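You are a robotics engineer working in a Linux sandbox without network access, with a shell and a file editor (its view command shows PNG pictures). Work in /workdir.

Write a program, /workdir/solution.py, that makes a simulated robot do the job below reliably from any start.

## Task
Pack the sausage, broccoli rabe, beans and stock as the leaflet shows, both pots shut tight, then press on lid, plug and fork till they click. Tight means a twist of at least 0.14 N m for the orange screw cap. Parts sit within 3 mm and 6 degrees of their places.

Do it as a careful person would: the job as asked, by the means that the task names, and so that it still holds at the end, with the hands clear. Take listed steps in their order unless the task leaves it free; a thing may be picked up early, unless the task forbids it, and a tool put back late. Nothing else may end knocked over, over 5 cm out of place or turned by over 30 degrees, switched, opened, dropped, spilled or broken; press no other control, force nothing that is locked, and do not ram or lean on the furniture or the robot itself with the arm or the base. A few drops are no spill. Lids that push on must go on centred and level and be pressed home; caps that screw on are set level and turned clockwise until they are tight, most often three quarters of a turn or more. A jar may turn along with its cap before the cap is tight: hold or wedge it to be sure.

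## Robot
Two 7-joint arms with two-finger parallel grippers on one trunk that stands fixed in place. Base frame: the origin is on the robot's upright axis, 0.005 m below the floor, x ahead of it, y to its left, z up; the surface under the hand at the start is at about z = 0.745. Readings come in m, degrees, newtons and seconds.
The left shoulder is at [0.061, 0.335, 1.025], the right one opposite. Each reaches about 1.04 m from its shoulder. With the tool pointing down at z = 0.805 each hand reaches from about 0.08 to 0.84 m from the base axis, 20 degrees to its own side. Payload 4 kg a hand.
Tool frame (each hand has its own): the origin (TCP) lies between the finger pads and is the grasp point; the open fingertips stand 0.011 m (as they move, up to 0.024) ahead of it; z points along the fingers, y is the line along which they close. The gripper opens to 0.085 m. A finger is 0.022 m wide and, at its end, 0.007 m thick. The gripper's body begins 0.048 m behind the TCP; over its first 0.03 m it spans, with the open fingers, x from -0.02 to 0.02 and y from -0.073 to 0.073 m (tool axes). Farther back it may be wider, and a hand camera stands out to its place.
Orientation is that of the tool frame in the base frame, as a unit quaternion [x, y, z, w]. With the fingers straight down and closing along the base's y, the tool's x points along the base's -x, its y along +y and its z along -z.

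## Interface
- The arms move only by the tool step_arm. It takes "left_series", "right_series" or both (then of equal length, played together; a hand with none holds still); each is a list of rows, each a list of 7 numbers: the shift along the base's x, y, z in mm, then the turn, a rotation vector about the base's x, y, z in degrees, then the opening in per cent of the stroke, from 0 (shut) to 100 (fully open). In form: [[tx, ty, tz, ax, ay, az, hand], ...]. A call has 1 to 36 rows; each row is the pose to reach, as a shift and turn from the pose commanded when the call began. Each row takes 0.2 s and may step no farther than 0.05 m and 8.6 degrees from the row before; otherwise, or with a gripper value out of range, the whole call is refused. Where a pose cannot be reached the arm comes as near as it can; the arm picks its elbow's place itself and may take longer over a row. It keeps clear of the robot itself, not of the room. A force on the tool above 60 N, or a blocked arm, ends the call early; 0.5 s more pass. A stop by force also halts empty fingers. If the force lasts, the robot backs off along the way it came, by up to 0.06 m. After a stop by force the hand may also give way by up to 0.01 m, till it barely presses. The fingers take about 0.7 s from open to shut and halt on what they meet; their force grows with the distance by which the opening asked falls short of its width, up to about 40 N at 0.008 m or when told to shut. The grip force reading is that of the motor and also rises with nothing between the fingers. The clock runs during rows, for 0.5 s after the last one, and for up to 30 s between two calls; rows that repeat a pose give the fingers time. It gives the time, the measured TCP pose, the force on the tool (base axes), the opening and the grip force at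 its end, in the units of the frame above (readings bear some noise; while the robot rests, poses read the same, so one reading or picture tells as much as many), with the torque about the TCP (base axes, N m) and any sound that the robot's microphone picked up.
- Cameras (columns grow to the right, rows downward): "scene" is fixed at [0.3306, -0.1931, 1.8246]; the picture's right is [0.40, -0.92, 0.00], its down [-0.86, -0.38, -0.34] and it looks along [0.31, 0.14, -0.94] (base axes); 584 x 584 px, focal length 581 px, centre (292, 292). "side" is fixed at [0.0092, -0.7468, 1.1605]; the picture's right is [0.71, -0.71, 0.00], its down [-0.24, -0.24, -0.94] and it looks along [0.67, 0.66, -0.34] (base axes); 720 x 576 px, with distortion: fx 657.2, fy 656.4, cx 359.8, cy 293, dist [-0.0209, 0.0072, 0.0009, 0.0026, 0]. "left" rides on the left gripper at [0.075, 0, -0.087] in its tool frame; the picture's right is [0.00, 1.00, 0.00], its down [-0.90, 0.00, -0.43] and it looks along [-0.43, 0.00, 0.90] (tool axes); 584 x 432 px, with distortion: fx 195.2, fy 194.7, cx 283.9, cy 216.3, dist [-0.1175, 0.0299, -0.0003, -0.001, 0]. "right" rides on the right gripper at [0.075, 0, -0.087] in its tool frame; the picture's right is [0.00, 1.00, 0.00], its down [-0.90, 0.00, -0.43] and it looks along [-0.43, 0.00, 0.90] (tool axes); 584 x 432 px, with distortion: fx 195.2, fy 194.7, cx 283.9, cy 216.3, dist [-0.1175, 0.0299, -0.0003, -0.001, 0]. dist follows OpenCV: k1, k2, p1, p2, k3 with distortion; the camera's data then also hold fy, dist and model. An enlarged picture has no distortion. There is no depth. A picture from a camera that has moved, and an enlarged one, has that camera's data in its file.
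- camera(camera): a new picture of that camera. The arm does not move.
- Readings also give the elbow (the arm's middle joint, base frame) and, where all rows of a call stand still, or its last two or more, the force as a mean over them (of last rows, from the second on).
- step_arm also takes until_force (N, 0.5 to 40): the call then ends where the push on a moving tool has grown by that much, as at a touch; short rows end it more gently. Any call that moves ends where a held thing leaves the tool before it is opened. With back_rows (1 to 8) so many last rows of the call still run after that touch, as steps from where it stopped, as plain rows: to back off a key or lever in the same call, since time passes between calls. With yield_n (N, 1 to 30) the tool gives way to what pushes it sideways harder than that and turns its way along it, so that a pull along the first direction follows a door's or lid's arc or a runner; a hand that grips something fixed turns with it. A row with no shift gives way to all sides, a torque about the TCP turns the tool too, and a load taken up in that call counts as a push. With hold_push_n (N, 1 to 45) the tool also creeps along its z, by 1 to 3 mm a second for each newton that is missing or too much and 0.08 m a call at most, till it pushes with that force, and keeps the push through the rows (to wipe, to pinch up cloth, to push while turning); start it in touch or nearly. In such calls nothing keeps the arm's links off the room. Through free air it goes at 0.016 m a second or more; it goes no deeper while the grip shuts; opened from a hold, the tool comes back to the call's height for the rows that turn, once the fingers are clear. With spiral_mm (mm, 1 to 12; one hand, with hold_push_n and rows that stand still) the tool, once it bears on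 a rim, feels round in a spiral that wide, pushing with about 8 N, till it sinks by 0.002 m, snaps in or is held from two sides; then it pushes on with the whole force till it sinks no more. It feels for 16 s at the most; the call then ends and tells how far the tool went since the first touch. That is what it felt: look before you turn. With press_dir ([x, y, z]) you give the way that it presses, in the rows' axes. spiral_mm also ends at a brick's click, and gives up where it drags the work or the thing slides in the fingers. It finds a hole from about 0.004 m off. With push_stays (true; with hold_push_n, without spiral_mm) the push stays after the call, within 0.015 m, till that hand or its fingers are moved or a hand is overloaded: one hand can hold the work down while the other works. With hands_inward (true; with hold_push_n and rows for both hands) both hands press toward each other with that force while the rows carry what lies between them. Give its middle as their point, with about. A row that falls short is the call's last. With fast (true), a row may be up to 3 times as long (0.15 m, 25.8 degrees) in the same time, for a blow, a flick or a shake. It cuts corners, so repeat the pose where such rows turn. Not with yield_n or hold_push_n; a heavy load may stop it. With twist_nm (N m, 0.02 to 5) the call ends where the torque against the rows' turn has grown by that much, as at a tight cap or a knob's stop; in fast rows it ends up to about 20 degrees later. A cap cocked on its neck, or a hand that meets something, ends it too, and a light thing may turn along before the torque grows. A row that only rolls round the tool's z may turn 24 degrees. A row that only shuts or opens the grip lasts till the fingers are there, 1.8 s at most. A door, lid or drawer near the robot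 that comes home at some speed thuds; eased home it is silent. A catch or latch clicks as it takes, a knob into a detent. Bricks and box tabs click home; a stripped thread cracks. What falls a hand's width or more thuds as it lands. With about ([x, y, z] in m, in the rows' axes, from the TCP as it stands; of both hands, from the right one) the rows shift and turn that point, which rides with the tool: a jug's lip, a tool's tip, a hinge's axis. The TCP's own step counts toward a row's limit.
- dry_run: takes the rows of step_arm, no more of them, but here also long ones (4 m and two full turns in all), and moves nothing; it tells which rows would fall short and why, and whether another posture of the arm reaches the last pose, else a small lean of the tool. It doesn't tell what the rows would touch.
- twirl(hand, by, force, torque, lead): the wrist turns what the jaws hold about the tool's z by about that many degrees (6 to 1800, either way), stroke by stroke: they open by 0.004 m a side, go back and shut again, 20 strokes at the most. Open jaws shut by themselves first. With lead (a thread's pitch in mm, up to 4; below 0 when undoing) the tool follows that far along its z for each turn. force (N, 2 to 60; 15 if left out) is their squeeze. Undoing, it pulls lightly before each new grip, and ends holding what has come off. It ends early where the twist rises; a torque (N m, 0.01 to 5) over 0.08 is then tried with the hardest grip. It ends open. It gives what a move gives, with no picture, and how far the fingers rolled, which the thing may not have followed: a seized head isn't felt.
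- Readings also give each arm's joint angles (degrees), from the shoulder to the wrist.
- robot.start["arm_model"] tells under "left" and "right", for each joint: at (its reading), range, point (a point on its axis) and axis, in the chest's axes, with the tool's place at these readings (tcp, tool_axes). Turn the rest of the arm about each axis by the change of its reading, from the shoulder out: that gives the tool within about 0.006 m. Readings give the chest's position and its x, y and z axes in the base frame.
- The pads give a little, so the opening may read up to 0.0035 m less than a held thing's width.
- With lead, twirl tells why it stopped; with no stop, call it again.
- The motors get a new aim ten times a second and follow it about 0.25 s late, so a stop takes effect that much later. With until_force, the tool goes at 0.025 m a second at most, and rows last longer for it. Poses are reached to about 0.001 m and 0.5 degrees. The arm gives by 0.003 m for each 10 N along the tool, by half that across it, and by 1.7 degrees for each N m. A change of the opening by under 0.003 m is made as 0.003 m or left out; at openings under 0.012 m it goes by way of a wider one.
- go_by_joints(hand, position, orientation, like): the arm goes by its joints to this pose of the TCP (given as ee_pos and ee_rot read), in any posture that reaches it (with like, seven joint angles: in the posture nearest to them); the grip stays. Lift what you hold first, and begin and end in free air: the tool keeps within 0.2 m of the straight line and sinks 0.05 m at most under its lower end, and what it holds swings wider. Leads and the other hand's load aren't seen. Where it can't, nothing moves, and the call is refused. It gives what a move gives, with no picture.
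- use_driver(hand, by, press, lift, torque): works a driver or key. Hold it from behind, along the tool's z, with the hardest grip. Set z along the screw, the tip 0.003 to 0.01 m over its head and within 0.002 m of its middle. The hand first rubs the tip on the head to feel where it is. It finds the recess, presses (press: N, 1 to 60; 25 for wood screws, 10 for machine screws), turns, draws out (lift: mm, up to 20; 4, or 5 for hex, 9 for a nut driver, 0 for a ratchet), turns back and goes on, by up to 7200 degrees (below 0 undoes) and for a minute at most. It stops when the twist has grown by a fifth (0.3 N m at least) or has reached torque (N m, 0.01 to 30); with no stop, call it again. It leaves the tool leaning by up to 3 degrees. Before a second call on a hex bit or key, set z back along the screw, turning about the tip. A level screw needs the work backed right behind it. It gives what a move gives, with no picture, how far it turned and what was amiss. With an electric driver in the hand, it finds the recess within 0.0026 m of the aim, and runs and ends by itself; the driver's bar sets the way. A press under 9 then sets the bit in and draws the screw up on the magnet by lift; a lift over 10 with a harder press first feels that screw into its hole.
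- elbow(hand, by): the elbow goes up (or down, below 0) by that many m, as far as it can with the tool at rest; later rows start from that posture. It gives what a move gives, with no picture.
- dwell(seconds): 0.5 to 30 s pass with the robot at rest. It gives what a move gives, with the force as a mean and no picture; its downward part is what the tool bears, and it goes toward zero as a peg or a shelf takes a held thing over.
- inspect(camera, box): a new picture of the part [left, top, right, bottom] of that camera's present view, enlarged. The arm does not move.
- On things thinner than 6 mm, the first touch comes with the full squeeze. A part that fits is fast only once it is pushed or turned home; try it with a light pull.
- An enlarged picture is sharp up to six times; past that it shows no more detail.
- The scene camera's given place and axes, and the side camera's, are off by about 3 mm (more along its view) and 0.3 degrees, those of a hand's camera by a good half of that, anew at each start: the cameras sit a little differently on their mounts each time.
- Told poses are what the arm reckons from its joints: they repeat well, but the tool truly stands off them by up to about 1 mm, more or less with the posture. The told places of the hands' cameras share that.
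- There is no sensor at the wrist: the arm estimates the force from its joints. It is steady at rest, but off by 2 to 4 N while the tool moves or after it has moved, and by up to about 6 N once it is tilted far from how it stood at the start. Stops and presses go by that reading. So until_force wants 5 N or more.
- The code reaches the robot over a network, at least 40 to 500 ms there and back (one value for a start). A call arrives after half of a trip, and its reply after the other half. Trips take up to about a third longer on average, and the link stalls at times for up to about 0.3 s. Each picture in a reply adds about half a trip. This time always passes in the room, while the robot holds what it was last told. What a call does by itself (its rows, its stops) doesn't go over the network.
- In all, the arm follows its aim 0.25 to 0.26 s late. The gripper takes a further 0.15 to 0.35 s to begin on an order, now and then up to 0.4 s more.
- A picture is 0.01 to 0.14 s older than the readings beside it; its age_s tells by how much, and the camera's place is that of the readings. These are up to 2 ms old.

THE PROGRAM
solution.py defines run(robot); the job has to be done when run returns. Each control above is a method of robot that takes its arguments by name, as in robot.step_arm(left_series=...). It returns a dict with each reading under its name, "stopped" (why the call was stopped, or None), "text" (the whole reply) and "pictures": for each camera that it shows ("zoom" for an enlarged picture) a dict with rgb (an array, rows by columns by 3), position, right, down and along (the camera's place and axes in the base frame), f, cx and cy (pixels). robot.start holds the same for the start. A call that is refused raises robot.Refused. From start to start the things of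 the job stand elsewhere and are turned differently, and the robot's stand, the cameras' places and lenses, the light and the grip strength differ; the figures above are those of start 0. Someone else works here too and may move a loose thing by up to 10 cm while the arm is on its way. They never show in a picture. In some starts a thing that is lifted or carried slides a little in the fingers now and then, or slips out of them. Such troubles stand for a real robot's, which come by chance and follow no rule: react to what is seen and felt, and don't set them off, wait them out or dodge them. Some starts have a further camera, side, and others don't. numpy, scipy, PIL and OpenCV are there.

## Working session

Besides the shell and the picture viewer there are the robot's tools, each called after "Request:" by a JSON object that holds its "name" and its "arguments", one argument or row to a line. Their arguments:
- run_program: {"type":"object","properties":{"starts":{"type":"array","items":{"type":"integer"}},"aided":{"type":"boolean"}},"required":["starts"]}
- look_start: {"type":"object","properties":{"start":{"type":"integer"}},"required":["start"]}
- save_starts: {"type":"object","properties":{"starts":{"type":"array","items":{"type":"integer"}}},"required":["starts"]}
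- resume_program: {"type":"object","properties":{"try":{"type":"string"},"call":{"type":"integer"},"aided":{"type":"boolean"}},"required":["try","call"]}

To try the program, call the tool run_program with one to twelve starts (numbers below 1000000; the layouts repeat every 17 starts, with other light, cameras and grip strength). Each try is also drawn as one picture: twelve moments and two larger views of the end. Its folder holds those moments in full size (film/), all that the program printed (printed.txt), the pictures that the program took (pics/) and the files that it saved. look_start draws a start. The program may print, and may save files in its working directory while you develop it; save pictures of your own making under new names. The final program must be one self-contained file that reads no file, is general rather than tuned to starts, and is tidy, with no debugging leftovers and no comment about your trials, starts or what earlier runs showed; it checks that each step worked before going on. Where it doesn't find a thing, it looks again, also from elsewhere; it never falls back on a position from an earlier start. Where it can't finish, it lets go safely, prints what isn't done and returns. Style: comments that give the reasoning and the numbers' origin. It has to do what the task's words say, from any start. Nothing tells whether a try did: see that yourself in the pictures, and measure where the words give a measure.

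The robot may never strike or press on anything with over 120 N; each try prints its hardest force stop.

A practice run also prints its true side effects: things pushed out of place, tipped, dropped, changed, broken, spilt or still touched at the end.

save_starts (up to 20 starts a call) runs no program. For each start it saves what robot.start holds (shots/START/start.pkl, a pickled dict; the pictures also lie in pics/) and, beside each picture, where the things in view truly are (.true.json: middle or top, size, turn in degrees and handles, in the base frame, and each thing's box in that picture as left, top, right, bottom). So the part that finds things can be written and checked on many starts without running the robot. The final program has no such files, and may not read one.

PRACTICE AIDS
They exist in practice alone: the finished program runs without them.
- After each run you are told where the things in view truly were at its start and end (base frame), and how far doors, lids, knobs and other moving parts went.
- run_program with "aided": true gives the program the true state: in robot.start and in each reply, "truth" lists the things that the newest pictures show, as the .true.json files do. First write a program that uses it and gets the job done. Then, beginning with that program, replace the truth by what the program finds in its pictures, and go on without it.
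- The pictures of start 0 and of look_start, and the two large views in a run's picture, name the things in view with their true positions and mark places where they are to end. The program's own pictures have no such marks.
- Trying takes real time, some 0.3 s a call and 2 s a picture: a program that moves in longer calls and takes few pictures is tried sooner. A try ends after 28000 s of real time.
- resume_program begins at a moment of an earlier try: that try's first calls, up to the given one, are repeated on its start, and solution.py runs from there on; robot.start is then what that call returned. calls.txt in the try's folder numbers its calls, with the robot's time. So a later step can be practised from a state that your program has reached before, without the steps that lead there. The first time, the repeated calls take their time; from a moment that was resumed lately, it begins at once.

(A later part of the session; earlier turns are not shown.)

```bash
cd /workdir && sed -n 1,380p src/70_job.py
```

```text
# ------------------------------------------------------------------------------------- the job

class Job:
    def __init__(self, robot):
        self.robot = robot
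        self.arms = [Arm(robot, side) for side in ("left", "right")]
        self.eyes = {arm: Camera(robot, arm.side, arm) for arm in self.arms}
        self.scene = Camera(robot, "scene")
        self.bench = Bench()
        self.calibrated = []
        self.load = None            # (arm, thing) while a thing is held
        self.in_hand = None         # that thing's pose in the tool's axes
        self.flaws = {}             # for each place, whether its part had to be left off it
        self.box_home = None        # where the box stood before the robot drew it nearer

    # ---- moving about

    def travel(self, arm, goal):
        """Brings the hand to the goal, over all things and round the leaflet."""
        points = hand_points(round(arm.opening))[::3]
        if self.load and self.load[0] is arm:
            points = np.vstack([points, apply(self.in_hand, self.load[1].kind.shell)])
        below = max(pose[2, 3] - apply(pose, points)[:, 2].min() for pose in (arm.aim, goal))
        leaflets = self.bench.all(LEAFLET)
        for inward in (0, 60, 120, 200):
            poses = arm.route(goal, self.bench.top + 12 + below, inward)
            rooms = [self.bench.clearance(apply(pose, points), leaflets) for pose in poses]
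            if min(rooms) >= min(15, rooms[0] - 2, rooms[-1] - 2):
                break
        if not arm.follow(poses) and arm.reading["stopped"]:
            raise Setback(f"the {arm.side} arm was stopped: {arm.reading['stopped']}")
        arm.raise_elbow()
        if norm(between(arm.aim, goal)) > 1 and not arm.line(goal):
            raise Setback(f"the {arm.side} arm falls short")

    def park(self, arms):
        for arm in arms:
            if norm(between(arm.aim, arm.home)) > 20:
                self.travel(arm, arm.home)
                arm.unwind()

    def go(self, arm, goal):
        self.park([other for other in self.arms if other is not arm])
        way = between(arm.aim, goal)
        if norm(way[:2]) > 15 or norm(way[3:]) > 12:
            self.travel(arm, goal)
        elif norm(way) > 0.2:
            arm.line(goal)

    def stand_over(self, arm, point, height, back=0.0, aside=0.0):
        """Has the hand's camera, which is pitched by 25 degrees, look down on a point."""
        azimuth, radius = arm.polar(shift(*point))[:2]
        poses = [arm.from_polar(azimuth + np.degrees(aside / radius), radius - back,
                                point[2] + height, 0, pitch, 0) for pitch in (-25, -10, 10, -40, -50)]
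        self.go(arm, next((pose for pose in poses if arm.reaches(pose)),
                          arm.within_reach(poses[-1 if radius > 500 else 2])))

    def look_down(self, arm, point, height):
        self.stand_over(arm, point, height)
        return self.eyes[arm].look(rings((1.5 * height, point[2]), at=point))

    # ---- seeing

    def look_at(self, arm, kind, pose, margin=8):
        view = self.eyes[arm].look(apply(pose, kind.points), margin)
        view.screens = self.bench.screens(kind)
        return view

    def calibrate(self, arm):
        """Finds how a hand camera truly sits, which is some mm off the told place: its shift
        from the finger pads, seen against the box's pale floor, its tilt from the level rim."""
        if arm in self.calibrated:
            return
        camera, box = self.eyes[arm], self.bench.box
        arm.jaws(60)
        wide = self.look_down(arm, box.pose[:3, 3], 125)
        camera.balance(wide)
        tool = camera.stood
        pads = Kind("pads", [Edge(DARK, [
            apply(shift(z=tip_ahead(arm.gap) - 15.2) @ turn(x=90),
                  slab(PAD_HALF, 15, 3.5, side * arm.gap / 2, side * (arm.gap / 2 + PAD_THICK)))
            for side in (-1, 1)])], [])
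        close = camera.look(apply(tool, pads.points), 8)
        close.covered[:] = 0
        pose = box.pose
        for _ in range(3):
            seen, pad_support = fit([close], pads, tool, (5, 5, 5, 0.01, 0.01, 0.2))
            wide.place(tool @ inv(seen) @ wide.pose)
            pose, support = hunt(wide, BOX, levelled(pose), (15, 15, 15, 0.3, 0.3, 5))
            wide.place(moved(tool, np.r_[0, 0, 0, -lean(pose[:3, 2])]) @ inv(tool) @ wide.pose)
            close.place(wide.pose)
        if support < CLEAR or pad_support < SURE:
            raise self.bench.lose(box, "does not show clearly")
        camera.error = inv(tool) @ wide.pose @ inv(camera.mount)
        box.pose = facing(wide, BOX, levelled(pose), FLAT, 4)[0]
        self.calibrated.append(arm)
        self.bench.level += (box.pose[2, 3] - self.bench.level) / len(self.calibrated)

    def overlook(self):
        """The scene picture with the arms out of the way."""
        self.park(self.arms)
        view = self.scene.look()
        self.scene.balance(view)
        view.keep_to_table(self.bench.level)
        return view

    def enlarge(self, kind, pose):
        return self.scene.look(apply(pose, kind.points), 25)

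    def survey(self):
        """Finds all that is not packed yet in the scene picture. What is found is masked out,
        so the plainest things come first. The box's walls hide what lies in it."""
        bench = self.bench
        view = bench.overview = self.overlook()
        self.find_box(view, self.enlarge)
        bench.things = [thing for thing in bench.things
                        if thing.kind in (BOX, RACK, LEAFLET) or bench.in_box(thing)
                        or thing.examined and not thing.odd
                        or likeness(view, thing.kind, thing.pose) > 0.3]
        bench.mask(view)
        for kind in (LEAFLET, LID, DIVIDER, BOARD, POT_LID, CAP, PLUG, BUNDLE, SAUSAGE, STOCK,
                     BEANS, FORK, RING):
            count = (bench.wanted(kind) if kind in HOLDS else 1) - len(bench.all(kind))
            for thing in self.spot(view, kind, count) if count > 0 else []:
                bench.add(thing, view.eye)
                view.cover(thing.kind, thing.pose)

    def spot(self, view, kind, count):
        """So many things of a kind, as the scene picture shows them."""
        def closer(kind, pose):
            return bench.mask(self.enlarge(kind, pose))

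        bench = self.bench
        middle = np.array([600, 0, bench.level])
        if kind is LEAFLET:
            box = bench.box.pose
            behind = box[:3, 1] * np.sign(box[0, 1])
            return seek(view, [kind], box[:3, 3] + 170 * behind, 200,
                        angles=list(heading(behind) + np.arange(-48, 49, 6)))
        if kind is DIVIDER and count == 2:
            for rack in seek(view, [RACK], middle, 750, least=0.45, closer=closer):
                bench.things = [thing for thing in bench.things if thing.kind is not RACK] + [rack]
                return [Thing(kind, rack.pose @ slot) for slot in IN_RACK]
        spare = sum(ghost.kind in postures(kind) for ghost in bench.ghosts) // 2
        found = seek(view, postures(kind), middle, 750, count + spare, closer=closer)
        return [thing for thing in found if not bench.haunted(thing)][:count]

    def find_box(self, view, closer=None):
        """Seeks the box anew, as far as someone may have moved it; once it is shut, its lid.
        It keeps its sense of which end is which, as the contents hide the marks."""
        box = self.bench.box
        kind, on_box = self.bench.box_sign()
        for seen in seek(view, [kind], (box.pose @ on_box)[:3, 3], 140, least=0.45, closer=closer):
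            pose = seen.pose @ inv(on_box) @ turn(z=180 * (seen.pose[:3, 0] @ box.pose[:3, 0] < 0))
            if norm(between(box.pose, pose) * [1, 1, 0, 0, 0, 2]) > 10:
                self.bench.move_box(pose)
            return True
        return False

    def peek(self, kind, x, y, radius=250):
        """Whether a hand camera finds another thing of this kind round a spot."""
        arm, bench = nearest(self.arms, shift(x, y)), self.bench
        view = self.look_down(arm, (x, y, bench.level), 210)
        if arm not in self.calibrated:
            self.eyes[arm].balance(view)
        view.keep_to_table(bench.level)
        for rise in (0, 50):        # it may have come to lie across the box
            for thing in seek(bench.mask(view), postures(kind), (x, y, bench.level + rise), radius,
                              least=0.4):
                if not bench.haunted(thing):
                    thing.odd = True
                    bench.things.append(thing)
                    return True
        return False

    def sweep(self, kind):
        if not any(self.peek(kind, x, y) for y in (0, -300, 300, -600, 600) for x in (400, 700)):
            raise Setback(f"the {kind.name} is nowhere to be seen")

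    def search(self, kind):
        """Looks for a missing part: first in the box, where it would be in the others' way,
        and all over the table once no other of its kind is left."""
        if not self.peek(kind, *self.bench.box.pose[:2, 3], 190) and not self.bench.all(kind):
            self.survey()
            if not self.bench.all(kind):
                self.sweep(kind)

    def measure_box(self, arm):
        """Measures the box from where the hand is, so that the arm's own error drops out."""
        box = self.bench.box
        kind, on_box = self.bench.box_sign()
        view = self.look_at(arm, kind, box.pose @ on_box)
        if self.load:
            view.cover(self.load[1].kind, self.eyes[arm].stood @ self.in_hand)
        for lid in self.bench.all(LID):     # the rim shows through it, at half the contrast
            if self.bench.in_box(lid) or self.load == (arm, lid):
                kind, view.contrast = BOX, 0.45
        pose, support = hunt(view, kind, box.pose @ on_box, FLAT)
        if support > SURE:
            self.bench.move_box(levelled(pose) @ inv(on_box))
        return support > SURE

    def settle(self, views, thing, support):
        """Puts a thing that was measured as about flat on known ground exactly so, if the
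        pictures bear that out."""
        kind, pose = thing.kind, thing.pose
        foot, sight = apply(pose, kind.shell[kind.shell[:, 2] == 0])[:, 2], views[0].eye - pose[:3, 3]
        grounds = np.unique(self.bench.ground(thing))
        for ground in grounds if kind is not DIVIDER and np.ptp(foot) < 8 / len(views) else ():
            if abs(max(pose[2, 3], grounds[0]) - ground) < 4 + 3 * kind.rough:
                flat = shift(*sight * (ground - pose[2, 3]) / sight[2]) @ levelled(pose)
                flat, borne = fit(views, kind, flat, FLAT, 4)
                if borne > support - 0.1 - kind.rough / 2:
                    thing.pose = flat
                    return True
        return False

    def examine(self, thing):
        """Finds how a thing lies that has fallen or showed poorly. In one picture a raised and
        tipped thing looks much like a flat one, so it is looked at from two sides."""
        arm, bench, was = nearest(self.arms, thing.pose), self.bench, thing.kind
        arm.jaws(STROKE)
        views, found = [], []
        for aside in (-50, 50):
            self.stand_over(arm, thing.pose[:3, 3], 110 + np.ptp(was.points) / 5, 45, aside)
            view = self.look_at(arm, was, thing.pose, 50)
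            views.append(bench.mask(view, thing))
        for kind in postures(was):
            roughs = [levelled(thing.pose)] + [
                rough for rise in (0, 18, 36, RIM) for rough in
                candidates(view, kind, np.r_[thing.pose[:2, 3], bench.level + rise], 55, 1)]
            doubt = np.r_[20, 20, 20, np.maximum(np.multiply(kind.tips, 20), 0.05), 30]
            doubt[3] += 10 * (kind is DIVIDER)
            for rough in roughs:
                for guess in leaning(kind, facing(view, kind, rough, FLAT, 8)[0]):
                    pose, support = fit(views, kind, guess, doubt, 16)
                    if credible(views, kind, pose, support, 0.45) and bench.bears(thing, kind, pose):
                        odds = support + likeness(view, kind, pose) - tilt(pose) / 200
                        found.append((odds - 0.1 * bool(kind.upright), support, kind, pose))
        if not found:
            raise bench.lose(thing, "is not where it was seen")
        _, support, kind, pose = max(found, key=lambda result: result[0])
        if bench.in_box(thing) and kind is not LID:
            self.measure_box(arm)
        thing.kind, thing.pose, thing.odd, thing.examined = kind, pose, False, True
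        if kind in postures(BUNDLE):
            thing.kind, thing.pose = bundle_posture(views, thing)
        if any(thing.kind.tips) or tilt(thing.pose) < 0.5:
            self.settle(views, thing, support)
        if thing.kind in INVERTED and (
                was is INVERTED[FORK] or upside_down(views, thing.kind, thing.pose)):
            thing.kind = INVERTED[thing.kind]

    def measure(self, arm, thing):
        """Measures a loose thing from above it. Gives the picture and the doubt that is left.
        Its size tells its height to some 3 mm; known ground tells it better."""
        kind = thing.kind
        if thing.examined:
            doubt = np.r_[4, 4, 1.2, np.maximum(kind.tips, 0.05), 4]
        elif kind is DIVIDER:       # its rack or its slots hold it so
            doubt = FLAT
        else:
            doubt = np.r_[12, 12, 15, np.maximum(np.multiply(kind.tips, 8), 0.05), 20]
        view = self.look_at(arm, kind, thing.pose, 14)
        pose, support = fit([view], kind, thing.pose, doubt, 4) if thing.examined else surest(
            facing(view, kind, thing.pose, doubt, span) for span in (8, 16))
        thing.odd = not credible([view], kind, pose, support, 0.4 if thing.examined else 0.7)
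        if thing.odd and likeness(view, kind, pose) < 0.1:
            raise self.bench.lose(thing, "is not where it was seen")
        thing.pose = pose
        if not thing.examined:
            thing.odd |= kind is BUNDLE and norm(lean(bundle_axis([view], apply(pose, [0, 0, 14])))) > 11
            if self.settle([view], thing, support):
                doubt = FLAT
        return view, doubt

    def measure_load(self):
        """Measures how the held thing sits in the fingers; it may have slid, most likely
        straight down. The jaws leave it free only along their pads and about the line between
        them. As they vouch that it is there, a faint outline will do."""
        arm, thing = self.load
        view = self.look_at(arm, thing.kind, arm.pose @ self.in_hand)
        tool = self.eyes[arm].stood
        pivot = 0.05 if thing.kind is BUNDLE else 1.2
        pose, support = fit([view], thing.kind, tool @ self.in_hand, (1, 0.4, 3, 0.3, pivot, 0.7), 8)
        if support < CLEAR:
            wider = fit([view], thing.kind, tool @ self.in_hand, (4, 1, 8, 1, 6 * pivot, 3), 16)
            if wider[1] > support + 0.25:
                pose, support = wider
        if support < 0.3 or not arm.holds():
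            raise Setback(f"the {thing.kind.name} does not sit in the fingers")
        self.in_hand = inv(tool) @ pose

    def check(self, arm, thing, place):
        """Measures a part that was left in its place, and the box, which may have been nudged.
        The box lid hides the box."""
        if thing.kind is not LID:
            self.measure_box(arm)
        goal = self.bench.box.pose @ place.pose
        view = self.look_at(arm, thing.kind, goal, 10)
        doubt = (6, 6, 3, 3, 3, 6) if place.push or place.kind is CAP else (6, 6, 0.7, 0.1, 0.1, 6)
        if place.kind is DIVIDER:       # the walls hide its ends, and leave them no play
            doubt = (0.3, *doubt[1:])
        for doubt, span in ((doubt, 8), ((12, 12, 8, 0.1, 10, 15), 16)):
            thing.pose, support = fit([view], thing.kind, goal, doubt, span)
            if support > SURE:
                return
        if not thing.clicked:
            raise self.bench.lose(thing, "does not show in its place")

    # ---- handling

    def pick(self, thing, plan, replan):
        """Takes the thing. Gives the plan as made anew after a close look, or None if that look
        calls for another move altogether."""
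        arm, kind, bench = plan.arm, thing.kind, self.bench
        arm.jaws(plan.grip.hold.width + 24)
        self.go(arm, arm.within_reach(shift(z=HOVER) @ plan.take @ plan.grip.pose))
        first, doubt = self.measure(arm, thing)
        thing.pose[2, 3] = max(thing.pose[2, 3], bench.level)
        plan = not thing.odd and replan()
        if not plan or plan.arm is not arm:
            return None
        tool, stance = plan.take @ plan.grip.pose, inv(thing.pose) @ plan.take
        arm.jaws(max((min(plan.grip.hold.free + more, STROKE) for more in (20, 12, 6, 2)),
                     key=lambda gap: min(bench.room(tool, gap, bench.others(thing)), 2)))
        self.go(arm, shift(z=HOVER) @ tool)
        thing.odd = True        # should anything go wrong from here on
        if not arm.lower(shift(z=4) @ tool, 0):
            raise Setback(f"something is in the way of the fingers at the {kind.name}")
        # A last look: someone may just have moved it, and two pictures tell its height.
        second = self.look_at(arm, kind, thing.pose)
        if fit([second], kind, thing.pose, doubt, 4)[1] < SURE - 0.15:
            raise bench.lose(thing, "has been moved")
        thing.pose = fit([first, second], kind, thing.pose, doubt, 4)[0]
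        thing.pose[2, 3] = max(thing.pose[2, 3], bench.level)
        arm.lower(thing.pose @ stance @ plan.grip.pose, 3)
        if not arm.grip(plan.grip.hold):
            raise Setback(f"the jaws missed the {kind.name}")
        self.load, self.in_hand = (arm, thing), inv(plan.grip.pose)
        thing.pose, thing.examined = thing.pose @ stance, False
        if not bench.wanted(LID) and not bench.in_box(thing):      # out from under the lid's rim
            lid = [other for other in bench.others(thing) if other.kind is LID]
            shell = apply(shift(z=RIM - 4) @ thing.pose, kind.shell)
            aside = max([(0, 0, 2), *rings((10, 2), count=8)],
                        key=lambda aside: min(bench.clearance(shell + aside, lid), 6))
            if any(aside[:2]):
                arm.line(shift(*aside) @ arm.aim)
        return plan

    def let_go(self):
        (arm, thing), self.load = self.load, None
        thing.pose, thing.odd = arm.pose @ self.in_hand, False
        arm.jaws(arm.hold.free)
        arm.rise(HOVER)

    def hover(self, leave):
        """Carries the load to above where it is to be left, clear of the box and all in it."""
        arm = self.load[0]
        lift = max(self.bench.top + 12 - leave[2, 3], 45 if self.load[1].kind is LID else 25)
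        self.go(arm, arm.within_reach(shift(z=lift) @ leave @ inv(self.in_hand)))

    def set_down(self, leave):
        arm = self.load[0]
        self.hover(leave)
        arm.lower(shift(z=-1) @ leave @ inv(self.in_hand), 10)
        self.let_go()

    def hand_over(self, plan):
        """Passes the load to the other hand, which looks at it first."""
        (giver, thing), taker, grip = self.load, plan.then.arm, plan.then.grip
        part = thing.kind.upright
        self.go(giver, plan.leave @ plan.grip.pose)
        taker.jaws(grip.hold.free + 8)
        self.travel(taker, plan.then.take @ grip.pose @ shift(z=-HOVER))
        view = self.eyes[taker].look(apply(plan.then.take, part.points), 8)
        pose, support = fit([view], part, plan.then.take, (2, 2, 2, 0.5, 0.5, 0.5), 4)
        taker.line((pose if support > 0.4 else plan.then.take) @ grip.pose, step=5, until_force=8.0)
        held = giver.holds() and taker.grip(grip.hold)
        free = giver if held else taker
```

```bash
cd /workdir && sed -n 380,730p src/70_job.py
```

```text
        free = giver if held else taker
        free.jaws(max(free.opening, free.gap + 8))
        free.line(free.aim @ shift(z=-HOVER))
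        if held:
            # Should it have to be put down again, the rack is where a divider can stand.
            spots = [spot for _, spot in self.bench.spots(thing, part)] if part is DIVIDER else []
            thing.kind, thing.pose = part, (spots + [levelled(thing.pose)])[0]
            self.load, self.in_hand = (taker, thing), inv(grip.pose)
        self.park([free])
        if not held:
            raise Setback(f"the other hand missed the {part.name}")

    def line_up(self, stance, place):
        """Measures box and load from above the place; gives the pose in which to leave it."""
        (arm, thing), bench = self.load, self.bench
        for _ in range(3):
            self.hover(bench.box.pose @ place.pose @ stance)
            self.measure_load()
            before = arm.aim
            if not self.measure_box(arm):
                arm.rise(110)
                if not (self.find_box(self.eyes[arm].look()) or self.find_box(self.scene.look())):
                    break
            goal = bench.box.pose @ place.pose
            way = bench.stance(arm, thing.kind, Grip(arm.hold, inv(self.in_hand)), goal,
                               bench.others(thing), True, 0)
            stance = inv(goal) @ way[1] if way else stance
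            change = between(before, goal @ stance @ inv(self.in_hand))
            if before is arm.aim and norm(change[:2]) < 25 and norm(change[3:]) < 12:
                return goal @ stance
        raise Setback("the box is not where it was seen")

    def seat(self, leave, place):
        """Lowers the load into its place. Where it lands on an edge instead, it is lifted a
        little and tried again close by: the seats leave only about 1 mm of play."""
        arm, thing = self.load
        clicks, soft = arm.clicks, thing.kind in FOOD
        tries = np.vstack([np.zeros((2, 3)), rings((1.1, 0), count=6), rings((2.2, 0), count=6)])
        for aside in tries[:3 if soft else None]:
            tool = shift(*aside) @ leave @ inv(self.in_hand)
            arm.line(arm.within_reach(shift(z=arm.aim[2, 3] - tool[2, 3]) @ tool), rest=0)
            arm.lower(shift(z=0.5 if soft else -3) @ tool, 5 if soft else 14)
            if place.push and arm.clicks == clicks:
                arm.push(place.push)
            if not arm.holds():
                break
            # A divider that is two thirds down its slots drops the rest, however it has slid.
            if arm.clicks > clicks or arm.pose[2, 3] - tool[2, 3] < (
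                    15 if thing.kind is DIVIDER else place.proud):
                arm.line(shift(z=max(arm.pose[2, 3] - arm.aim[2, 3], 0)) @ arm.aim, rest=0)
                return
            arm.rise(4)
            if not aside.any():
                self.measure_load()
        raise Setback(f"the {thing.kind.name} does not go into its place")

    def fingertips_on(self, thing, gap=0, sweep=0, sink=3):
        """An arm and its poses, through a clockwise turn of up to the sweep, that have its
        fingertips on top of a thing. It leans as little as its reach allows."""
        along = HOLDS[FORK][0].shifts[0] if thing.kind is FORK else 0
        top = shift(*apply(thing.pose, [along, 0, thing.kind.height]))
        others, ways = self.bench.others(thing), []
        for arm, pitch in itertools.product(self.arms, (0, -10, -20, -30, -40)):
            poses = np.array([top @ turn(z=arm.polar(top)[0] + twist) @ turn(y=pitch) @ DOWN
                              @ shift(PAD_HALF if pitch else 0, 0, -tip_ahead(gap))
                              for twist in range(140, -141, -7)])
            free = [ok and self.bench.room(shift(z=-sink) @ pose, gap, others) > 0.5
                    for ok, pose in zip(arm.reaches(poses, 20), poses)]
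            for first in np.flatnonzero(free):
                run = poses[first:first + [*free[first:first + sweep // 7 + 1], 0].index(0)]
                swing = arm.twist(run[len(run) // 2]) - (0 if sweep else arm.twist(arm.aim))
                if len(run) > sweep // 25:
                    ways.append((abs(pitch) - len(run) + abs(swing) / 60
                                 + 5 * (apart(arm.aim, top) > 100), arm, run))
        if not ways:
            raise Setback(f"the fingertips can't get on top of the {thing.kind.name}")
        return min(ways, key=lambda way: way[0])[1:]

    def touch(self, arm, pose):
        """Brings the fingertips down on a top; gives how much higher it is than the pose."""
        if arm.lower(shift(z=-12) @ pose, 17):
            raise Setback("the fingertips found nothing to press on")
        return arm.pose[2, 3] - pose[2, 3]

    def press_home(self, arm, pose, thing):
        """Presses on top of a part with the shut fingers, harder each time, till it clicks.
        Push fits take up to 45 N, more than a part can be pushed by its sides."""
        arm.jaws(0)
        self.go(arm, shift(z=12) @ pose)
        clicks = arm.clicks
        for force in (32, 44, 54, 58):
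            self.touch(arm, pose)
            arm.press(force)
            arm.rise(3)
            if arm.clicks > clicks:
                break
        proud = self.touch(arm, pose)
        arm.rise(HOVER)
        arm.jaws(60)
        if arm.clicks == clicks and thing.kind is FORK and not thing.corrections:
            thing.kind = INVERTED[FORK]     # it looks the same so, but its clips don't take it
        if arm.clicks == clicks and (proud > 1.2 or thing.kind.upright):
            thing.odd = True
            raise Setback(f"the {thing.kind.name} has not clicked")

    def tighten(self, arm, poses):
        """Screws the cap down with the fingertips on its top: beside it there is no room to go
        round. Their push also holds the pot on the box's floor, by 0.006 N m for each newton,
        so 42 N let the cap be tightened to well over 0.14 N m before the pot turns along.
        The thread is 450 degrees long; a light push does for most of it."""
        arm.jaws(ON_CAP)
        stroke = 7 * (len(poses) - 1)
        self.go(arm, shift(z=11) @ poses[0])
        turned, proud = CAP_START, 3.0
        while turned < 900:
            firm = turned > 440
            proud += self.touch(arm, shift(z=proud) @ poses[0])
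            # Over 33 mm from its aim, the arm takes itself for blocked.
            push = between(arm.aim, arm.loaded(42 if firm else 12))[:3]
            pushed = [shift(*push * min(1, 33 / norm(push))) @ shift(z=proud) @ pose for pose in poses]
            arm.line(pushed[0], step=8)
            guard = dict(twist_nm=TIGHT) if firm else {}
            tight = not arm.follow(pushed[1:], **guard) and "torque grew" in arm.reading["text"]
            arm.line(shift(z=proud + 6 + poses[0][2, 3] - arm.pose[2, 3]) @ arm.pose, step=10, rest=0)
            turned += stroke
            if tight or turned > 440 + 1.9 * stroke:
                break
            back = [pose for pose in poses[::-1] if arm.twist(pose) > arm.twist(arm.aim)]
            arm.line(shift(z=proud + 6) @ (back or poses)[0], rest=0)
            arm.follow([shift(z=proud + 6) @ pose for pose in back])
        arm.rise(HOVER)
        arm.jaws(60)

    def fill(self, thing, plan, place):
        """Puts one part in its place and looks how it sits."""
        bench, arms, goal = self.bench, [plan.arm], self.bench.box.pose @ place.pose
        plan = self.pick(thing, plan, lambda: bench.plan_hand_over(self.arms, thing, goal)
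                         if thing.kind.upright else bench.plan(arms, thing, goal, True, 0))
        if not plan:
            return
        if plan.then:
            self.hand_over(plan)
            plan = plan.then
        leave = self.line_up(inv(goal) @ plan.leave, place)
        arm, clicks = plan.arm, plan.arm.clicks
        self.seat(leave, place)
        if thing.kind is CAP:       # start the thread while the jaws keep the cap level
            arm.follow([shift(z=-2) @ arm.aim @ self.in_hand @ turn(z=-angle) @ inv(self.in_hand)
                        for angle in np.linspace(0, CAP_START, 8)])
        self.let_go()
        thing.clicked = place.push > 0 and arm.clicks > clicks
        self.check(arm, thing, place)

    def put_aside(self, thing, plan):
        """Brings a part to a free spot, and stands it up if the plan says so."""
        arms, goal, kind = [plan.arm], plan.goal, thing.kind
        if plan := self.pick(thing, plan, lambda: self.bench.plan(arms, thing, goal, False, 0)):
            self.set_down(plan.leave)
            thing.kind, thing.pose = (kind.upright, goal @ kind.rest) if tilt(goal) > 45 else (
                kind, goal)

    def drag(self, thing, way=None):
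        """Draws a part along with the fingertips on its top; with no way given, into the open.
        They hold better than the table does, so 4 N will do, which no food minds."""
        arm, (tool,) = self.fingertips_on(thing, sink=1)
        way = self.bench.way_out(self.arms, thing, arm, tool) if way is None else way
        thing.odd = True
        if way is None:
            raise Setback(f"no grip gets the {thing.kind.name} to its place")
        self.go(arm, arm.within_reach(shift(z=HOVER) @ tool))
        arm.jaws(0)
        soft = (thing.kind.upright or thing.kind) in FOOD
        arm.lower(shift(z=0 if soft else -10) @ tool, 14)
        arm.line(arm.loaded(4 if soft else 8))
        start = arm.pose
        arm.line(shift(*way) @ arm.aim, step=5, until_force=15.0)
        thing.pose = shift(*between(start, arm.pose)[:2]) @ thing.pose
        arm.rise(HOVER)

    def fasten(self, thing, place):
        """Screws or presses home a part that sits in its place, and ticks the place off."""
        if thing.kind is CAP or place.push and not thing.clicked:
            thing.pose = levelled(thing.pose)
            thing.pose[2, 3] = (self.bench.box.pose @ place.pose)[2, 3]     # touch tells the rest
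            arm, poses = self.fingertips_on(thing, *(ON_CAP, 150) * (thing.kind is CAP))
            if apart(arm.aim, poses[0]) > 100:      # a hand that was away looks first
                self.go(arm, arm.within_reach(shift(z=HOVER) @ poses[len(poses) // 2]))
                return self.check(arm, thing, place)
            if thing.kind is CAP:
                self.tighten(arm, poses)
            else:
                self.press_home(arm, poses[0], thing)
        self.bench.things.remove(thing)
        self.bench.packed.append(place)

    def slide_box(self, goal):
        """Slides the box along the table by a wall, or by the handle once it is shut."""
        bench = self.bench
        on_box = bench.box_sign()[1]
        plan = bench.plan_slide(self.arms, goal)
        if not plan:
            raise Setback("the box can't be slid")
        arm, hold, grip = plan.arm, plan.grip.hold, on_box @ plan.grip.pose
        arm.jaws(hold.free + 8)
        self.go(arm, shift(z=HOVER) @ bench.box.pose @ grip)
        if not self.measure_box(arm):
            raise Setback("the box is not where it was seen")
        tool = bench.box.pose @ grip
        self.go(arm, shift(z=HOVER) @ tool)
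        if not arm.lower(tool, 0):
            raise Setback("something is in the way of the fingers at the box")
        arm.jaws(hold.squeeze)
        way = between(bench.box.pose, goal)
        arm.follow([moved(bench.box.pose, way * share) @ grip
                    for share in np.linspace(0, 1, 20)], until_force=15.0)
        bench.move_box(levelled(arm.pose @ inv(grip)))
        arm.jaws(hold.free)
        arm.rise(HOVER)
        if not self.measure_box(arm):
            raise Setback("the box is not where it was slid to")

    # ---- the whole

    def recover(self):
        """After a setback: a load goes back to where it was taken, and the hands go up."""
        if self.load:
            arm, thing = self.load
            arm.rise(max(self.bench.top + 12 - (arm.aim @ self.in_hand)[2, 3], 0))
            try:
                self.measure_load()
            except Setback:
                if not arm.holds():     # it has fallen, most likely not far
                    self.load = None
                    self.bench.things.remove(thing)
                    arm.jaws(STROKE)
                    self.peek(thing.kind, *arm.aim[:2, 3], 130)
            if self.load:
                self.set_down(thing.pose)
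        for arm in self.arms:
            if (short := self.bench.top + 40 - arm.aim[2, 3]) > 0:
                arm.jaws(max(arm.opening, arm.gap + 4) if arm.opening < arm.gap - 1 else arm.opening)
                arm.rise(short)

    def persist(self, action, tries):
        """Repeats an action till it reports that it is done, with a fresh look after a setback."""
        failed = False
        while True:
            try:
                if failed:
                    self.recover()
                    if self.bench.overview:
                        self.bench.upset = True
                        self.survey()
                failed = False
                if action():
                    return
            except (Setback, self.robot.Refused) as trouble:
                print("Setback:", trouble)
                failed, tries = True, tries - 1
            tries -= 0.2        # a round that gets nowhere must not go on for ever either
            if tries <= 0:
                raise Setback("too many setbacks")

    def prepare(self):
        """Finds the box, calibrates all cameras on it, and finds the rest."""
        bench = self.bench
        bench.things = self.spot(self.overlook(), BOX, 1)
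        if not bench.things:
            self.sweep(BOX)
        for arm in sorted(self.arms, key=lambda arm: arm.polar(bench.box.pose)[1]):
            self.calibrate(arm)
        self.park(self.arms)
        seen, support = hunt(self.enlarge(BOX, bench.box.pose), BOX, bench.box.pose, FLAT)
        if support > SURE:
            self.scene.error = shift(*between(seen, bench.box.pose)[:3]) @ self.scene.error
        self.survey()
        return True

    def advance(self, step):
        """One move toward filling the places of a step; true once all are filled. Taking a part
        out of the box again is delicate, so after some tries it stays, and is reported."""
        bench = self.bench
        places = [place for place in step if place not in bench.packed]
        if not places:
            return True
        for kind in dict.fromkeys(place.kind for place in places):
            if len(bench.all(kind)) < bench.wanted(kind):
                self.search(kind)
            for thing in bench.all(kind):
                if thing.odd:
                    self.examine(thing)
        for place in places:
            for thing in filter(bench.in_box, bench.all(place.kind)):
                misfit = 0 if thing.clicked else bench.misfit(thing, place)
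                if misfit < NEAR_ENOUGH + 0.1 * min(thing.corrections, 3) ** 2:
                    self.flaws[place] = misfit > 1
                    self.fasten(thing, place)
                    return False
                if thing.kind is BUNDLE and misfit < 3 and tilt(thing.pose) < 3:
                    thing.corrections += 1      # there is no room to take it again
                    self.drag(thing, between(thing.pose, bench.box.pose @ place.pose)[:2])
                    return False
        thing, plan, place = bench.choose(self.arms, places)
        thing.corrections += bench.in_box(thing)
        if (not plan or step is STEPS[1]) and (goal := bench.handier(self.arms)) is not None:
            self.box_home = bench.box.pose if self.box_home is None else self.box_home
            self.slide_box(goal)
        elif not plan and not thing.examined:
            self.examine(thing)
        elif not plan:
            self.drag(thing)
        elif place:
            self.fill(thing, plan, place)
        elif any(apart(arm.aim, arm.home) > 20 for arm in self.arms):
            self.survey()           # a free spot is chosen from a fresh picture only
        else:
            self.put_aside(thing, plan)
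        return False

    def put_box_back(self):
        if self.box_home is not None:
            off = between(self.box_home, self.bench.box.pose)
            excess = max(norm(off[:2]) / STRAY, abs(off[5]) / 26)
            if excess > 1:
                self.slide_box(moved(self.box_home, off * 0.8 / excess))
                return False
        self.park(self.arms)
        return True

    def run(self):
        try:
            self.persist(self.prepare, 3)
            for step in STEPS:
                self.persist(lambda: self.advance(step), 5 + 3 * len(step))
            self.persist(self.put_box_back, 3)
        except Setback:
            with contextlib.suppress(Setback, self.robot.Refused):
                self.recover()
                self.park(self.arms)
            left = [place.kind.name for place in PLACES if place not in self.bench.packed]
            print("Not done:", ", ".join(left) or "sliding the box back")
        for place in filter(self.flaws.get, PLACES):
            print(f"Not done: a {place.kind.name} sits a little off its place")


def run(robot):
    Job(robot).run()
```

```bash
cd /workdir && cat dev/t1.py dev/drops.py dev/hooks.py dev/rf.py dev/sum.py; ls runs | tail -40
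```

```text
from exam import *
import time
seen=set()
for nm in('gre','ora','bro'):
  for u,v in pairs('02[6-9]',nm):
    key=(v.run,nm,v.t['tilt']//9)
    if key in seen: continue
    seen.add(key);k=K[v.r['kind'].lower()];P=S.shift(*np.array(v.t['centre'])*1000)@S.shift(z=-k.height/2);P=S.fit([u,v],k,P,(8,8,3,2,2,5),4)[0]
    if nm=='bro': k,P=S.bundle_posture([u,v],S.Thing(k,P))
    print(nm,v.t['tilt'],'L' if k.upright else int(S.upside_down([u,v],k,P)),end=' | ')
print()
for run,t,nm,k2 in(('026_start3',178,'DIVIDER',None),('026_start14',177,'DIVIDER',None),('026_start10',262,'DIVIDER',None),('026_start6',200,'DIVIDER',None),('026_start9',1110,'orange cap','Orange Cap'),('026_start13',1640,'fork','FORK'),('026_start3',1610,'fork','Fork'),('026_start0',480,'broccoli rabe','Broccoli Rabe'),('026_start6',720,'green lid','Green Lid')):
    b,arms=Run(run).bench(t);th=[x for x in b.things if x.kind is K[nm]][-1]
    if k2: th.kind=K[k2];th.pose=S.levelled(th.pose)
    pl=[p for p in S.PLACES if p.kind is th.kind.upright and p not in b.packed][0];t0=time.time();p=b.plan_hand_over(arms,th,b.box.pose@pl.pose)
    print(run,nm,'%.1fs'%(time.time()-t0),p and (p.arm.side,round(p.cost),p.arm.polar(p.leave@p.grip.pose),p.then.arm.polar(p.then.take@p.then.grip.pose)),end=' ')
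    if not p:
        j=S.Job.__new__(S.Job);j.bench=b;j.arms=arms;arm,(tool,)=j.fingertips_on(th,sink=1);print(b.way_out(arms,th,arm,tool),'%.1fs'%(time.time()-t0),end='')
    print()
# ---- development: drop things on purpose, go on after a failed step
def _drops(P):
    rng=[];done=set();_tr=Job.travel;_pe=Job.persist
    def travel(s,arm,goal):
        if not rng: rng.append(np.random.default_rng(int(s.robot.start['left_ee_pos'][0]*1e5)+_SEED))
        if s.load and s.load[0] is arm and apart(arm.aim,goal)>60:
            k=s.load[1].kind;key=(k.name,len(s.bench.packed))
            if key not in done and not k.upright:
                done.add(key)
                if rng[0].random()<P.get(k.name,0):
                    def follow(poses,**g):
                        del arm.follow
                        n=int(rng[0].integers(4,max(min(21,len(poses)-3),5)))
                        rows=[[*map(float,between(arm.aim,p)),float((arm.opening if i<n-1 else min(arm.hold.free+4,85))/STROKE*100)] for i,p in enumerate(poses[:n+2])]
                        arm.reading=s.robot.step_arm(**{arm.side+'_series':rows});arm.aim=poses[n+1];arm.follow([arm.aim]*3);arm.reading=dict(arm.reading,stopped='DROP %d'%n);return False
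                    arm.follow=follow
        return _tr(s,arm,goal)
    def persist(s,action,tries):
        try: _pe(s,action,min(tries,9))
        except Setback:
            if not s.bench.overview: raise
            step=next(st for st in STEPS if any(p not in s.bench.packed for p in st));LOG('PRINT SKIP');s.recover()
            if step[0].kind in (BEANS,LID): raise
            s.bench.packed+=[p for p in step if p not in s.bench.packed]
    Job.travel=travel;Job.persist=persist
_SEED=1
_drops({'divider':.6,'sausage':.3,'broccoli rabe':.4,'bean pot':.7,'stock pot':.7,'green lid':.7,'orange cap':.7,'box lid':.7,'plug':.7,'fork':.7})
# ---- development hooks
_NAMES={'supper box':BOX,'divider':DIVIDER,'browned sausage':SAUSAGE,'broccoli rabe bundle':BUNDLE,'white bean pot':BEANS,'chicken stock pot':STOCK,'green pot lid':POT_LID,'orange screw cap':CAP,'box lid':LID,'vent plug':PLUG,'travel fork':FORK}
_nm=lambda k:k.name.title() if k in INVERTED.values() else k.name.upper() if k.upright else k.name
_fits=open('fits.pkl','wb');_fit=fit;_look=Camera.look;_depth=[0]
def _terr(kind,pose):
    if kind.upright: kind,pose=kind.upright,pose@kind.rest
    if kind is DIVIDED_BOX: kind=BOX
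    T=[t for t in (_Spy.truth or []) if _NAMES.get(t['name']) is kind]
    if not T: return ''
    c=apply(pose,[0,0,T[0]['size'][2]*500]);t=min(T,key=lambda t:norm(np.array(t['centre'])*1000-c))
    return 'err %s yaw %.0f tilt %.0f/%d'%(np.round(c-np.array(t['centre'])*1000,1).tolist(),wrap(heading(pose[:3,0])-t['yaw']-90*(kind is DIVIDER),kind.period or 1e-3),tilt(pose),t['tilt'])
def _lk(self,*a):
    v=_look(self,*a);v.n=_Spy.me.n;return v
Camera.look=_lk
def fit(views,kind,pose,doubt,span=8):
    r=_fit(views,kind,pose,doubt,span)
    if not _depth[0]:
        v=views[-1];LOG('    fit',_nm(kind),'#%d'%v.n,len(views),'span',span,'sup',r[1],'d',between(pose,r[0]),_terr(kind,r[0]))
        _pk.dump(dict(n=v.n,kind=_nm(kind),guess=pose,doubt=doubt,span=span,pose=r[0],sup=r[1],vpose=v.pose,cast=v.camera.cast,covered=np.packbits(v.covered),screens=v.screens,tag=_Spy.me.tag),_fits);_fits.flush()
    return r
def _quiet(f):
    def g(*a,**k):
        _depth[0]+=1
        try: return f(*a,**k)
        finally: _depth[0]-=1
    return g
seek=_quiet(seek)
_lkn=likeness;_post=facing
def facing(*a): r=_post(*a);facing.s=r[1];return r
def likeness(v,k,P):
    r=_lkn(v,k,P)
    if _depth[0]: LOG('    fit rate',_nm(k),'#%d'%v.n,'like',r,'sup',facing.s,'score',r*(.5+facing.s),_terr(k,P))
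    return r
def _wrap(cls,name,before=None,after=None):
    f=getattr(cls,name)
    def g(self,*a,**k):
        if before: LOG(name,*before(self,*a))
        old=_Spy.me.tag
        if cls is Job: _Spy.me.tag=name
        try: r=f(self,*a,**k)
        finally: _Spy.me.tag=old
        if after: LOG(' ',name,'->',*after(self,r,*a))
        return r
    setattr(cls,name,g)
def _rel():
    T=_Spy.truth or [];B=[t for t in T if t['name']=='supper box']
    return [(t['name'][:5],np.round(apply(turn(z=-B[0]['yaw']),(np.array(t['centre'])-B[0]['centre'])*1000)+[0,0,28]).tolist(),t['yaw']) for t in T if 'stock' in t['name'] or 'orange' in t['name']] if B else []
for _n in 'drag peek fill hand_over survey calibrate line_up let_go set_down press_home recover slide_box sweep measure measure_load measure_box'.split(): _wrap(Job,_n,(lambda *a:[]) if not _n.startswith('measure') else None)
_wrap(Job,'survey',None,lambda s,r:[(t.kind.name,_terr(t.kind,t.pose)[4:]) for t in s.bench.things])
_wrap(Job,'pick',lambda s,t,p,m:['=====',_nm(t.kind),p.arm.side,'cost',p.cost,p.arm.polar(p.take@p.grip.pose),p.arm.polar(p.leave@p.grip.pose)],lambda s,p,t,*a:['gap',p.arm.gap,'F',p.arm.read('gripper_force'),'cost',p.cost,p.arm.polar(p.arm.aim),'drop',p.leave[2,3]-p.goal[2,3]] if p else ['REPLAN'])
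_wrap(Job,'examine',lambda s,t:[_nm(t.kind),t.pose[:3,3]],lambda s,r,t:[_nm(t.kind),'z',t.pose[2,3]-s.bench.level,_terr(t.kind,t.pose)])
_wrap(Job,'check',None,lambda s,r,arm,t,p:[s.bench.misfit(t,p),between(p.pose,inv(s.bench.box.pose)@t.pose)])
_wrap(Job,'seat',lambda s,l,p:_rel() if p.kind is CAP else [])
_wrap(Job,'touch',None,lambda s,r,*a:[r])
_wrap(Job,'tighten',lambda *a:_rel(),lambda s,r,arm,cap:(s.eyes[arm].look(),_rel())[1])
_wrap(Arm,'lower',None,lambda s,r,g,sl:[r,between(g,s.pose),'F',s.force,'gap',s.gap])
_wrap(Arm,'push',lambda s,f:[f,s.pose[2,3]],lambda s,r,f:[s.pose[2,3],s.force])
_wrap(Arm,'press',lambda s,f:[f,s.pose[2,3]])
_print=print
def print(*a):
    LOG('PRINT',*a)
    if a[0]!='Setback:': _print(*a)
_bn=open('bench.pkl','wb')
def _dump(b,arms,places):
    _pk.dump(dict(t=_Spy.t,level=b.level,things=[(_nm(t.kind),t.pose) for t in b.things],packed=[PLACES.index(p) for p in b.packed],aims=[a.aim for a in arms],n=b.overview.n,vpose=b.overview.pose,cast=b.overview.camera.cast,covered=np.packbits(b.overview.covered),screens=[]),_bn);_bn.flush();return ['cpu',_time.process_time()]
_wrap(Bench,'choose',_dump)
_jr=Job.run
def _judged(s):
    _jr(s);T=s.robot.camera(camera='scene').get('truth')
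    if not T: return
    B=[t for t in T if t['name']=='supper box'][0];by=B['yaw'];by+=np.clip(wrap(heading(s.bench.box.pose[:3,0])-by),-.5,.5);o=[]
    for t in T:
        k=_NAMES[t['name']]
        if k is BOX: continue
        r=apply(turn(z=-by),(np.array(t['centre'])-B['centre'])*1000)+[0,0,28-t['size'][2]*500];e=min([r-p.pose[:3,3] for p in PLACES if p.kind is k],key=norm);y=wrap(t['yaw']-B['yaw'],k.period or 1e-3)
        if norm(e)>2 or abs(y)>2 or t['tilt']>2 and k is not SAUSAGE: o.append('%s%s y%d t%d'%(k.name[:5],np.round(e,1).tolist(),y,t['tilt']) if norm(e)<30 else k.name[:3])
    LOG('PRINT JUDGE',len(T),*o)
Job.run=_judged
"""recorded views of the runs"""
import sys;sys.path.insert(0,'/workdir/dev')
from data import *
S=src();K={k.name:k for k in vars(S).values() if isinstance(k,S.Kind)};K['box']=S.BOX;K.update({k.name.upper():k for k in S.FALLEN.values()});K.update({k.name.title():k for k in S.INVERTED.values()})
np.set_printoptions(precision=1,suppress=True,linewidth=170)
def pk(fn):
    f=open(fn,'rb');F=[]
    try:
        while True:F.append(pickle.load(f))
    except EOFError:return F
class Run:
    def __init__(s,d):
        s.d=d=d if '/' in d else '/workdir/runs/'+d;s.name=os.path.basename(d)
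        files=sorted((f for f in glob.glob(d+'/pics/*.png') if not os.path.basename(f).startswith('000_')),key=lambda f:int(os.path.basename(f).split('_')[0]))
        s.L=load(d);s.E=dict((e['n'],(fn,e)) for fn,e in zip(files,[e for e in s.L if e['pics']]));s.F=pk(d+'/fits.pkl')
    def view(s,n,r=None):
        fn,e=s.E[n];p=dict(list(e['pics'].values())[0]);p['rgb']=cv2.imread(fn)[...,::-1].copy();c=newcam(S)
        r=r or next((r for r in s.F[::-1] if r['n']==n),None)
        v=S.View(c,p,r['vpose'] if r else S.camera_pose(p),[]);v.r=r;v.e=e;v.n=n;v.run=s.name
        if r: c.cast=r['cast'];v.covered=np.unpackbits(r['covered'])[:v.covered.size].reshape(v.covered.shape);v.screens=r['screens']
        return v
    def bench(s,t):
        import types
        r=[r for r in pk(s.d+'/bench.pkl') if r['t']<=t+1][-1];b=S.Bench();b.level=r['level'];b.things=[S.Thing(K[n],P) for n,P in r['things']];b.packed=[S.PLACES[i] for i in r['packed']];b.overview=s.view(r['n'],r)
        rb=types.SimpleNamespace(start=pickle.load(open('/workdir/shots/0/start.pkl','rb')));arms=[S.Arm(rb,x) for x in('left','right')]
        for a,P in zip(arms,r['aims']):a.aim=P
        return b,arms
def truth(v,kind,pose):
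    T=[t for t in v.e['truth'] or [] if NAMES.get(t['name']) and getattr(S,NAMES[t['name']]).name==kind.name]
    return min(T,key=lambda t:S.norm(np.array(t['centre'])*1000-pose[:3,3])) if T else None
def err(t,pose): return S.apply(pose,[0,0,t['size'][2]*500])-np.array(t['centre'])*1000
def views(name,tags,pat='0[12]*'):
    for d in sorted(glob.glob('/workdir/runs/'+pat)):
        if not os.path.exists(d+'/fits.pkl'): continue
        R=Run(d)
        for n in sorted({r['n'] for r in R.F if r['kind']==name and r['tag'] in tags}):
            if n in R.E:
                v=R.view(n,[r for r in R.F if r['n']==n and r['kind']==name][-1]);v.t=truth(v,K[name],v.r['pose'])
                if v.t and S.norm(err(v.t,v.r['pose']))<25: yield v
def mont(ims,w=3,h=300,fn='/tmp/s.png'):
    ims=[cv2.resize(np.uint8(i),(h*i.shape[1]//i.shape[0],h),interpolation=cv2.INTER_AREA) for i in ims];W=max(i.shape[1] for i in ims);ims=[np.pad(i,((0,0),(0,W-i.shape[1]),(0,0))) for i in ims]
    while len(ims)%w: ims.append(ims[0]*0)
    cv2.imwrite(fn,np.vstack([np.hstack(ims[i:i+w]) for i in range(0,len(ims),w)])[...,::-1])
"""sum.py RUNPREFIX: one line per start"""
import sys,glob,re
for d in sorted(glob.glob('/workdir/runs/%s*'%sys.argv[1]),key=lambda d:int(d.split('start')[1])):
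    o=[]
    for l in open(d+'/log.txt'):
        t=l.split()[0] if l.split() else ''
        if m:=re.search(r'===== (\w\w\w).* (left|right) cost ([\d.]+)',l): o.append('%s/%s%.0f'%(m[1],m[2][0],float(m[3])))
        elif m:=re.search(r'check -> ([\d.]+)',l): o.append('=%.1f'%float(m[1]))
        elif m:=re.search(r'PRINT (.*)',l): o.append('[%s %s]'%(t,m[1].replace('Setback: ','').replace('the ','')[:200 if 'JUDGE' in l else 60]))
        elif m:=re.search(r'examine -> (\w\w\w).* z ([-\d.]+)(?: err \[(.*)\] yaw (\S+) tilt (\S+))?',l): o.append('E:%s(z%.0f%s)'%(m[1],float(m[2]),' e%.0f t%s'%(sum(float(x)**2 for x in m[3].split(','))**.5,m[5]) if m[3] else ''))
        elif l.endswith(' drag\n'): o.append('DRAG')
        elif l.endswith(' peek\n'): o.append('k')
        elif 'REPLAN' in l: o.append('?')
        elif 'hand_over' in l: o.append('HAND')
        elif 'slide_box' in l: o.append('SLIDE')
        elif 'set_down' in l: o.append('>')
        elif 'snap' in l: o.append('*')
        elif 'heard' in l: o.append('(%s %s)'%(t,re.search(r"heard: ([^']*)",l)[1]))
        elif ' press ' in l: o.append('p')
        elif 'torque grew' in l: o.append('T')
        elif ' sweep' in l: o.append('SWEEP')
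        elif 'CRASH' in l: o.append('CRASH '+' '.join(re.sub(r'File.*line|[~^]+','',x).strip() for x in open(d+'/log.txt').readlines()[-6:]))
        elif 'step_arm' in l and ('reach' in l or 'blocked' in l or 'left the' in l or 'force' in l): o.append('(%s %s)'%(t,re.search('reach|blocked|left the|force',l)[0]))
    s=' '.join(o).replace(' =','=').replace(' *','*');s=re.sub(r'(\[\d+ ([^\]]*)\])( \[\d+ \2\])+',r'\1+',s)
    for a,b in [(r' \w\w\w/[lr]\d+\*?=0\.[0-5]( T| p\*)?','.'),(r'(left|right) arm was stopped: ',''),(r'\(\d+ left the\) (\[\d+) stopped in row (\d+)[^\]]*',r'\1 SLIP \2'),('is not where it was seen','lost'),('does not show in its place','notshown'),('does not go into its place','nogo'),('a soft thud','thud'),('( k)+',' k'),('no grip gets (.*?) to its place',r'nogrip \1'),('something is in way of fingers at','blocked'),('is nowhere to be seen','nowhere'),('broccoli rabe','bro'),('divider','div'),('sausage','sau'),(r'\[\d+ Not done[^\]]*\]','NOTDONE')]: s=re.sub(a,b,s)
    s=re.sub(r'(\S+ \[\d+ ([^\]]*)\])( \S+ \[\d+ \2\])+',r'\1++',s)
    print(d.split('start')[1],'(L%d)'%(int(d.split('start')[1])%17),s)
023_start2
023_start3
023_start4
023_start5
023_start7
024_start1
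024_start10
024_start11
024_start13
024_start14
024_start3
024_start4
024_start7
025_start0
025_start1
025_start10
025_start14
025_start4
025_start6
025_start9
026_start0
026_start10
026_start13
026_start14
026_start2
026_start3
026_start6
026_start9
027_start200
027_start201
027_start202
027_start203
027_start204
027_start205
027_start206
027_start207
027_start208
027_start209
027_start210
027_start211
```

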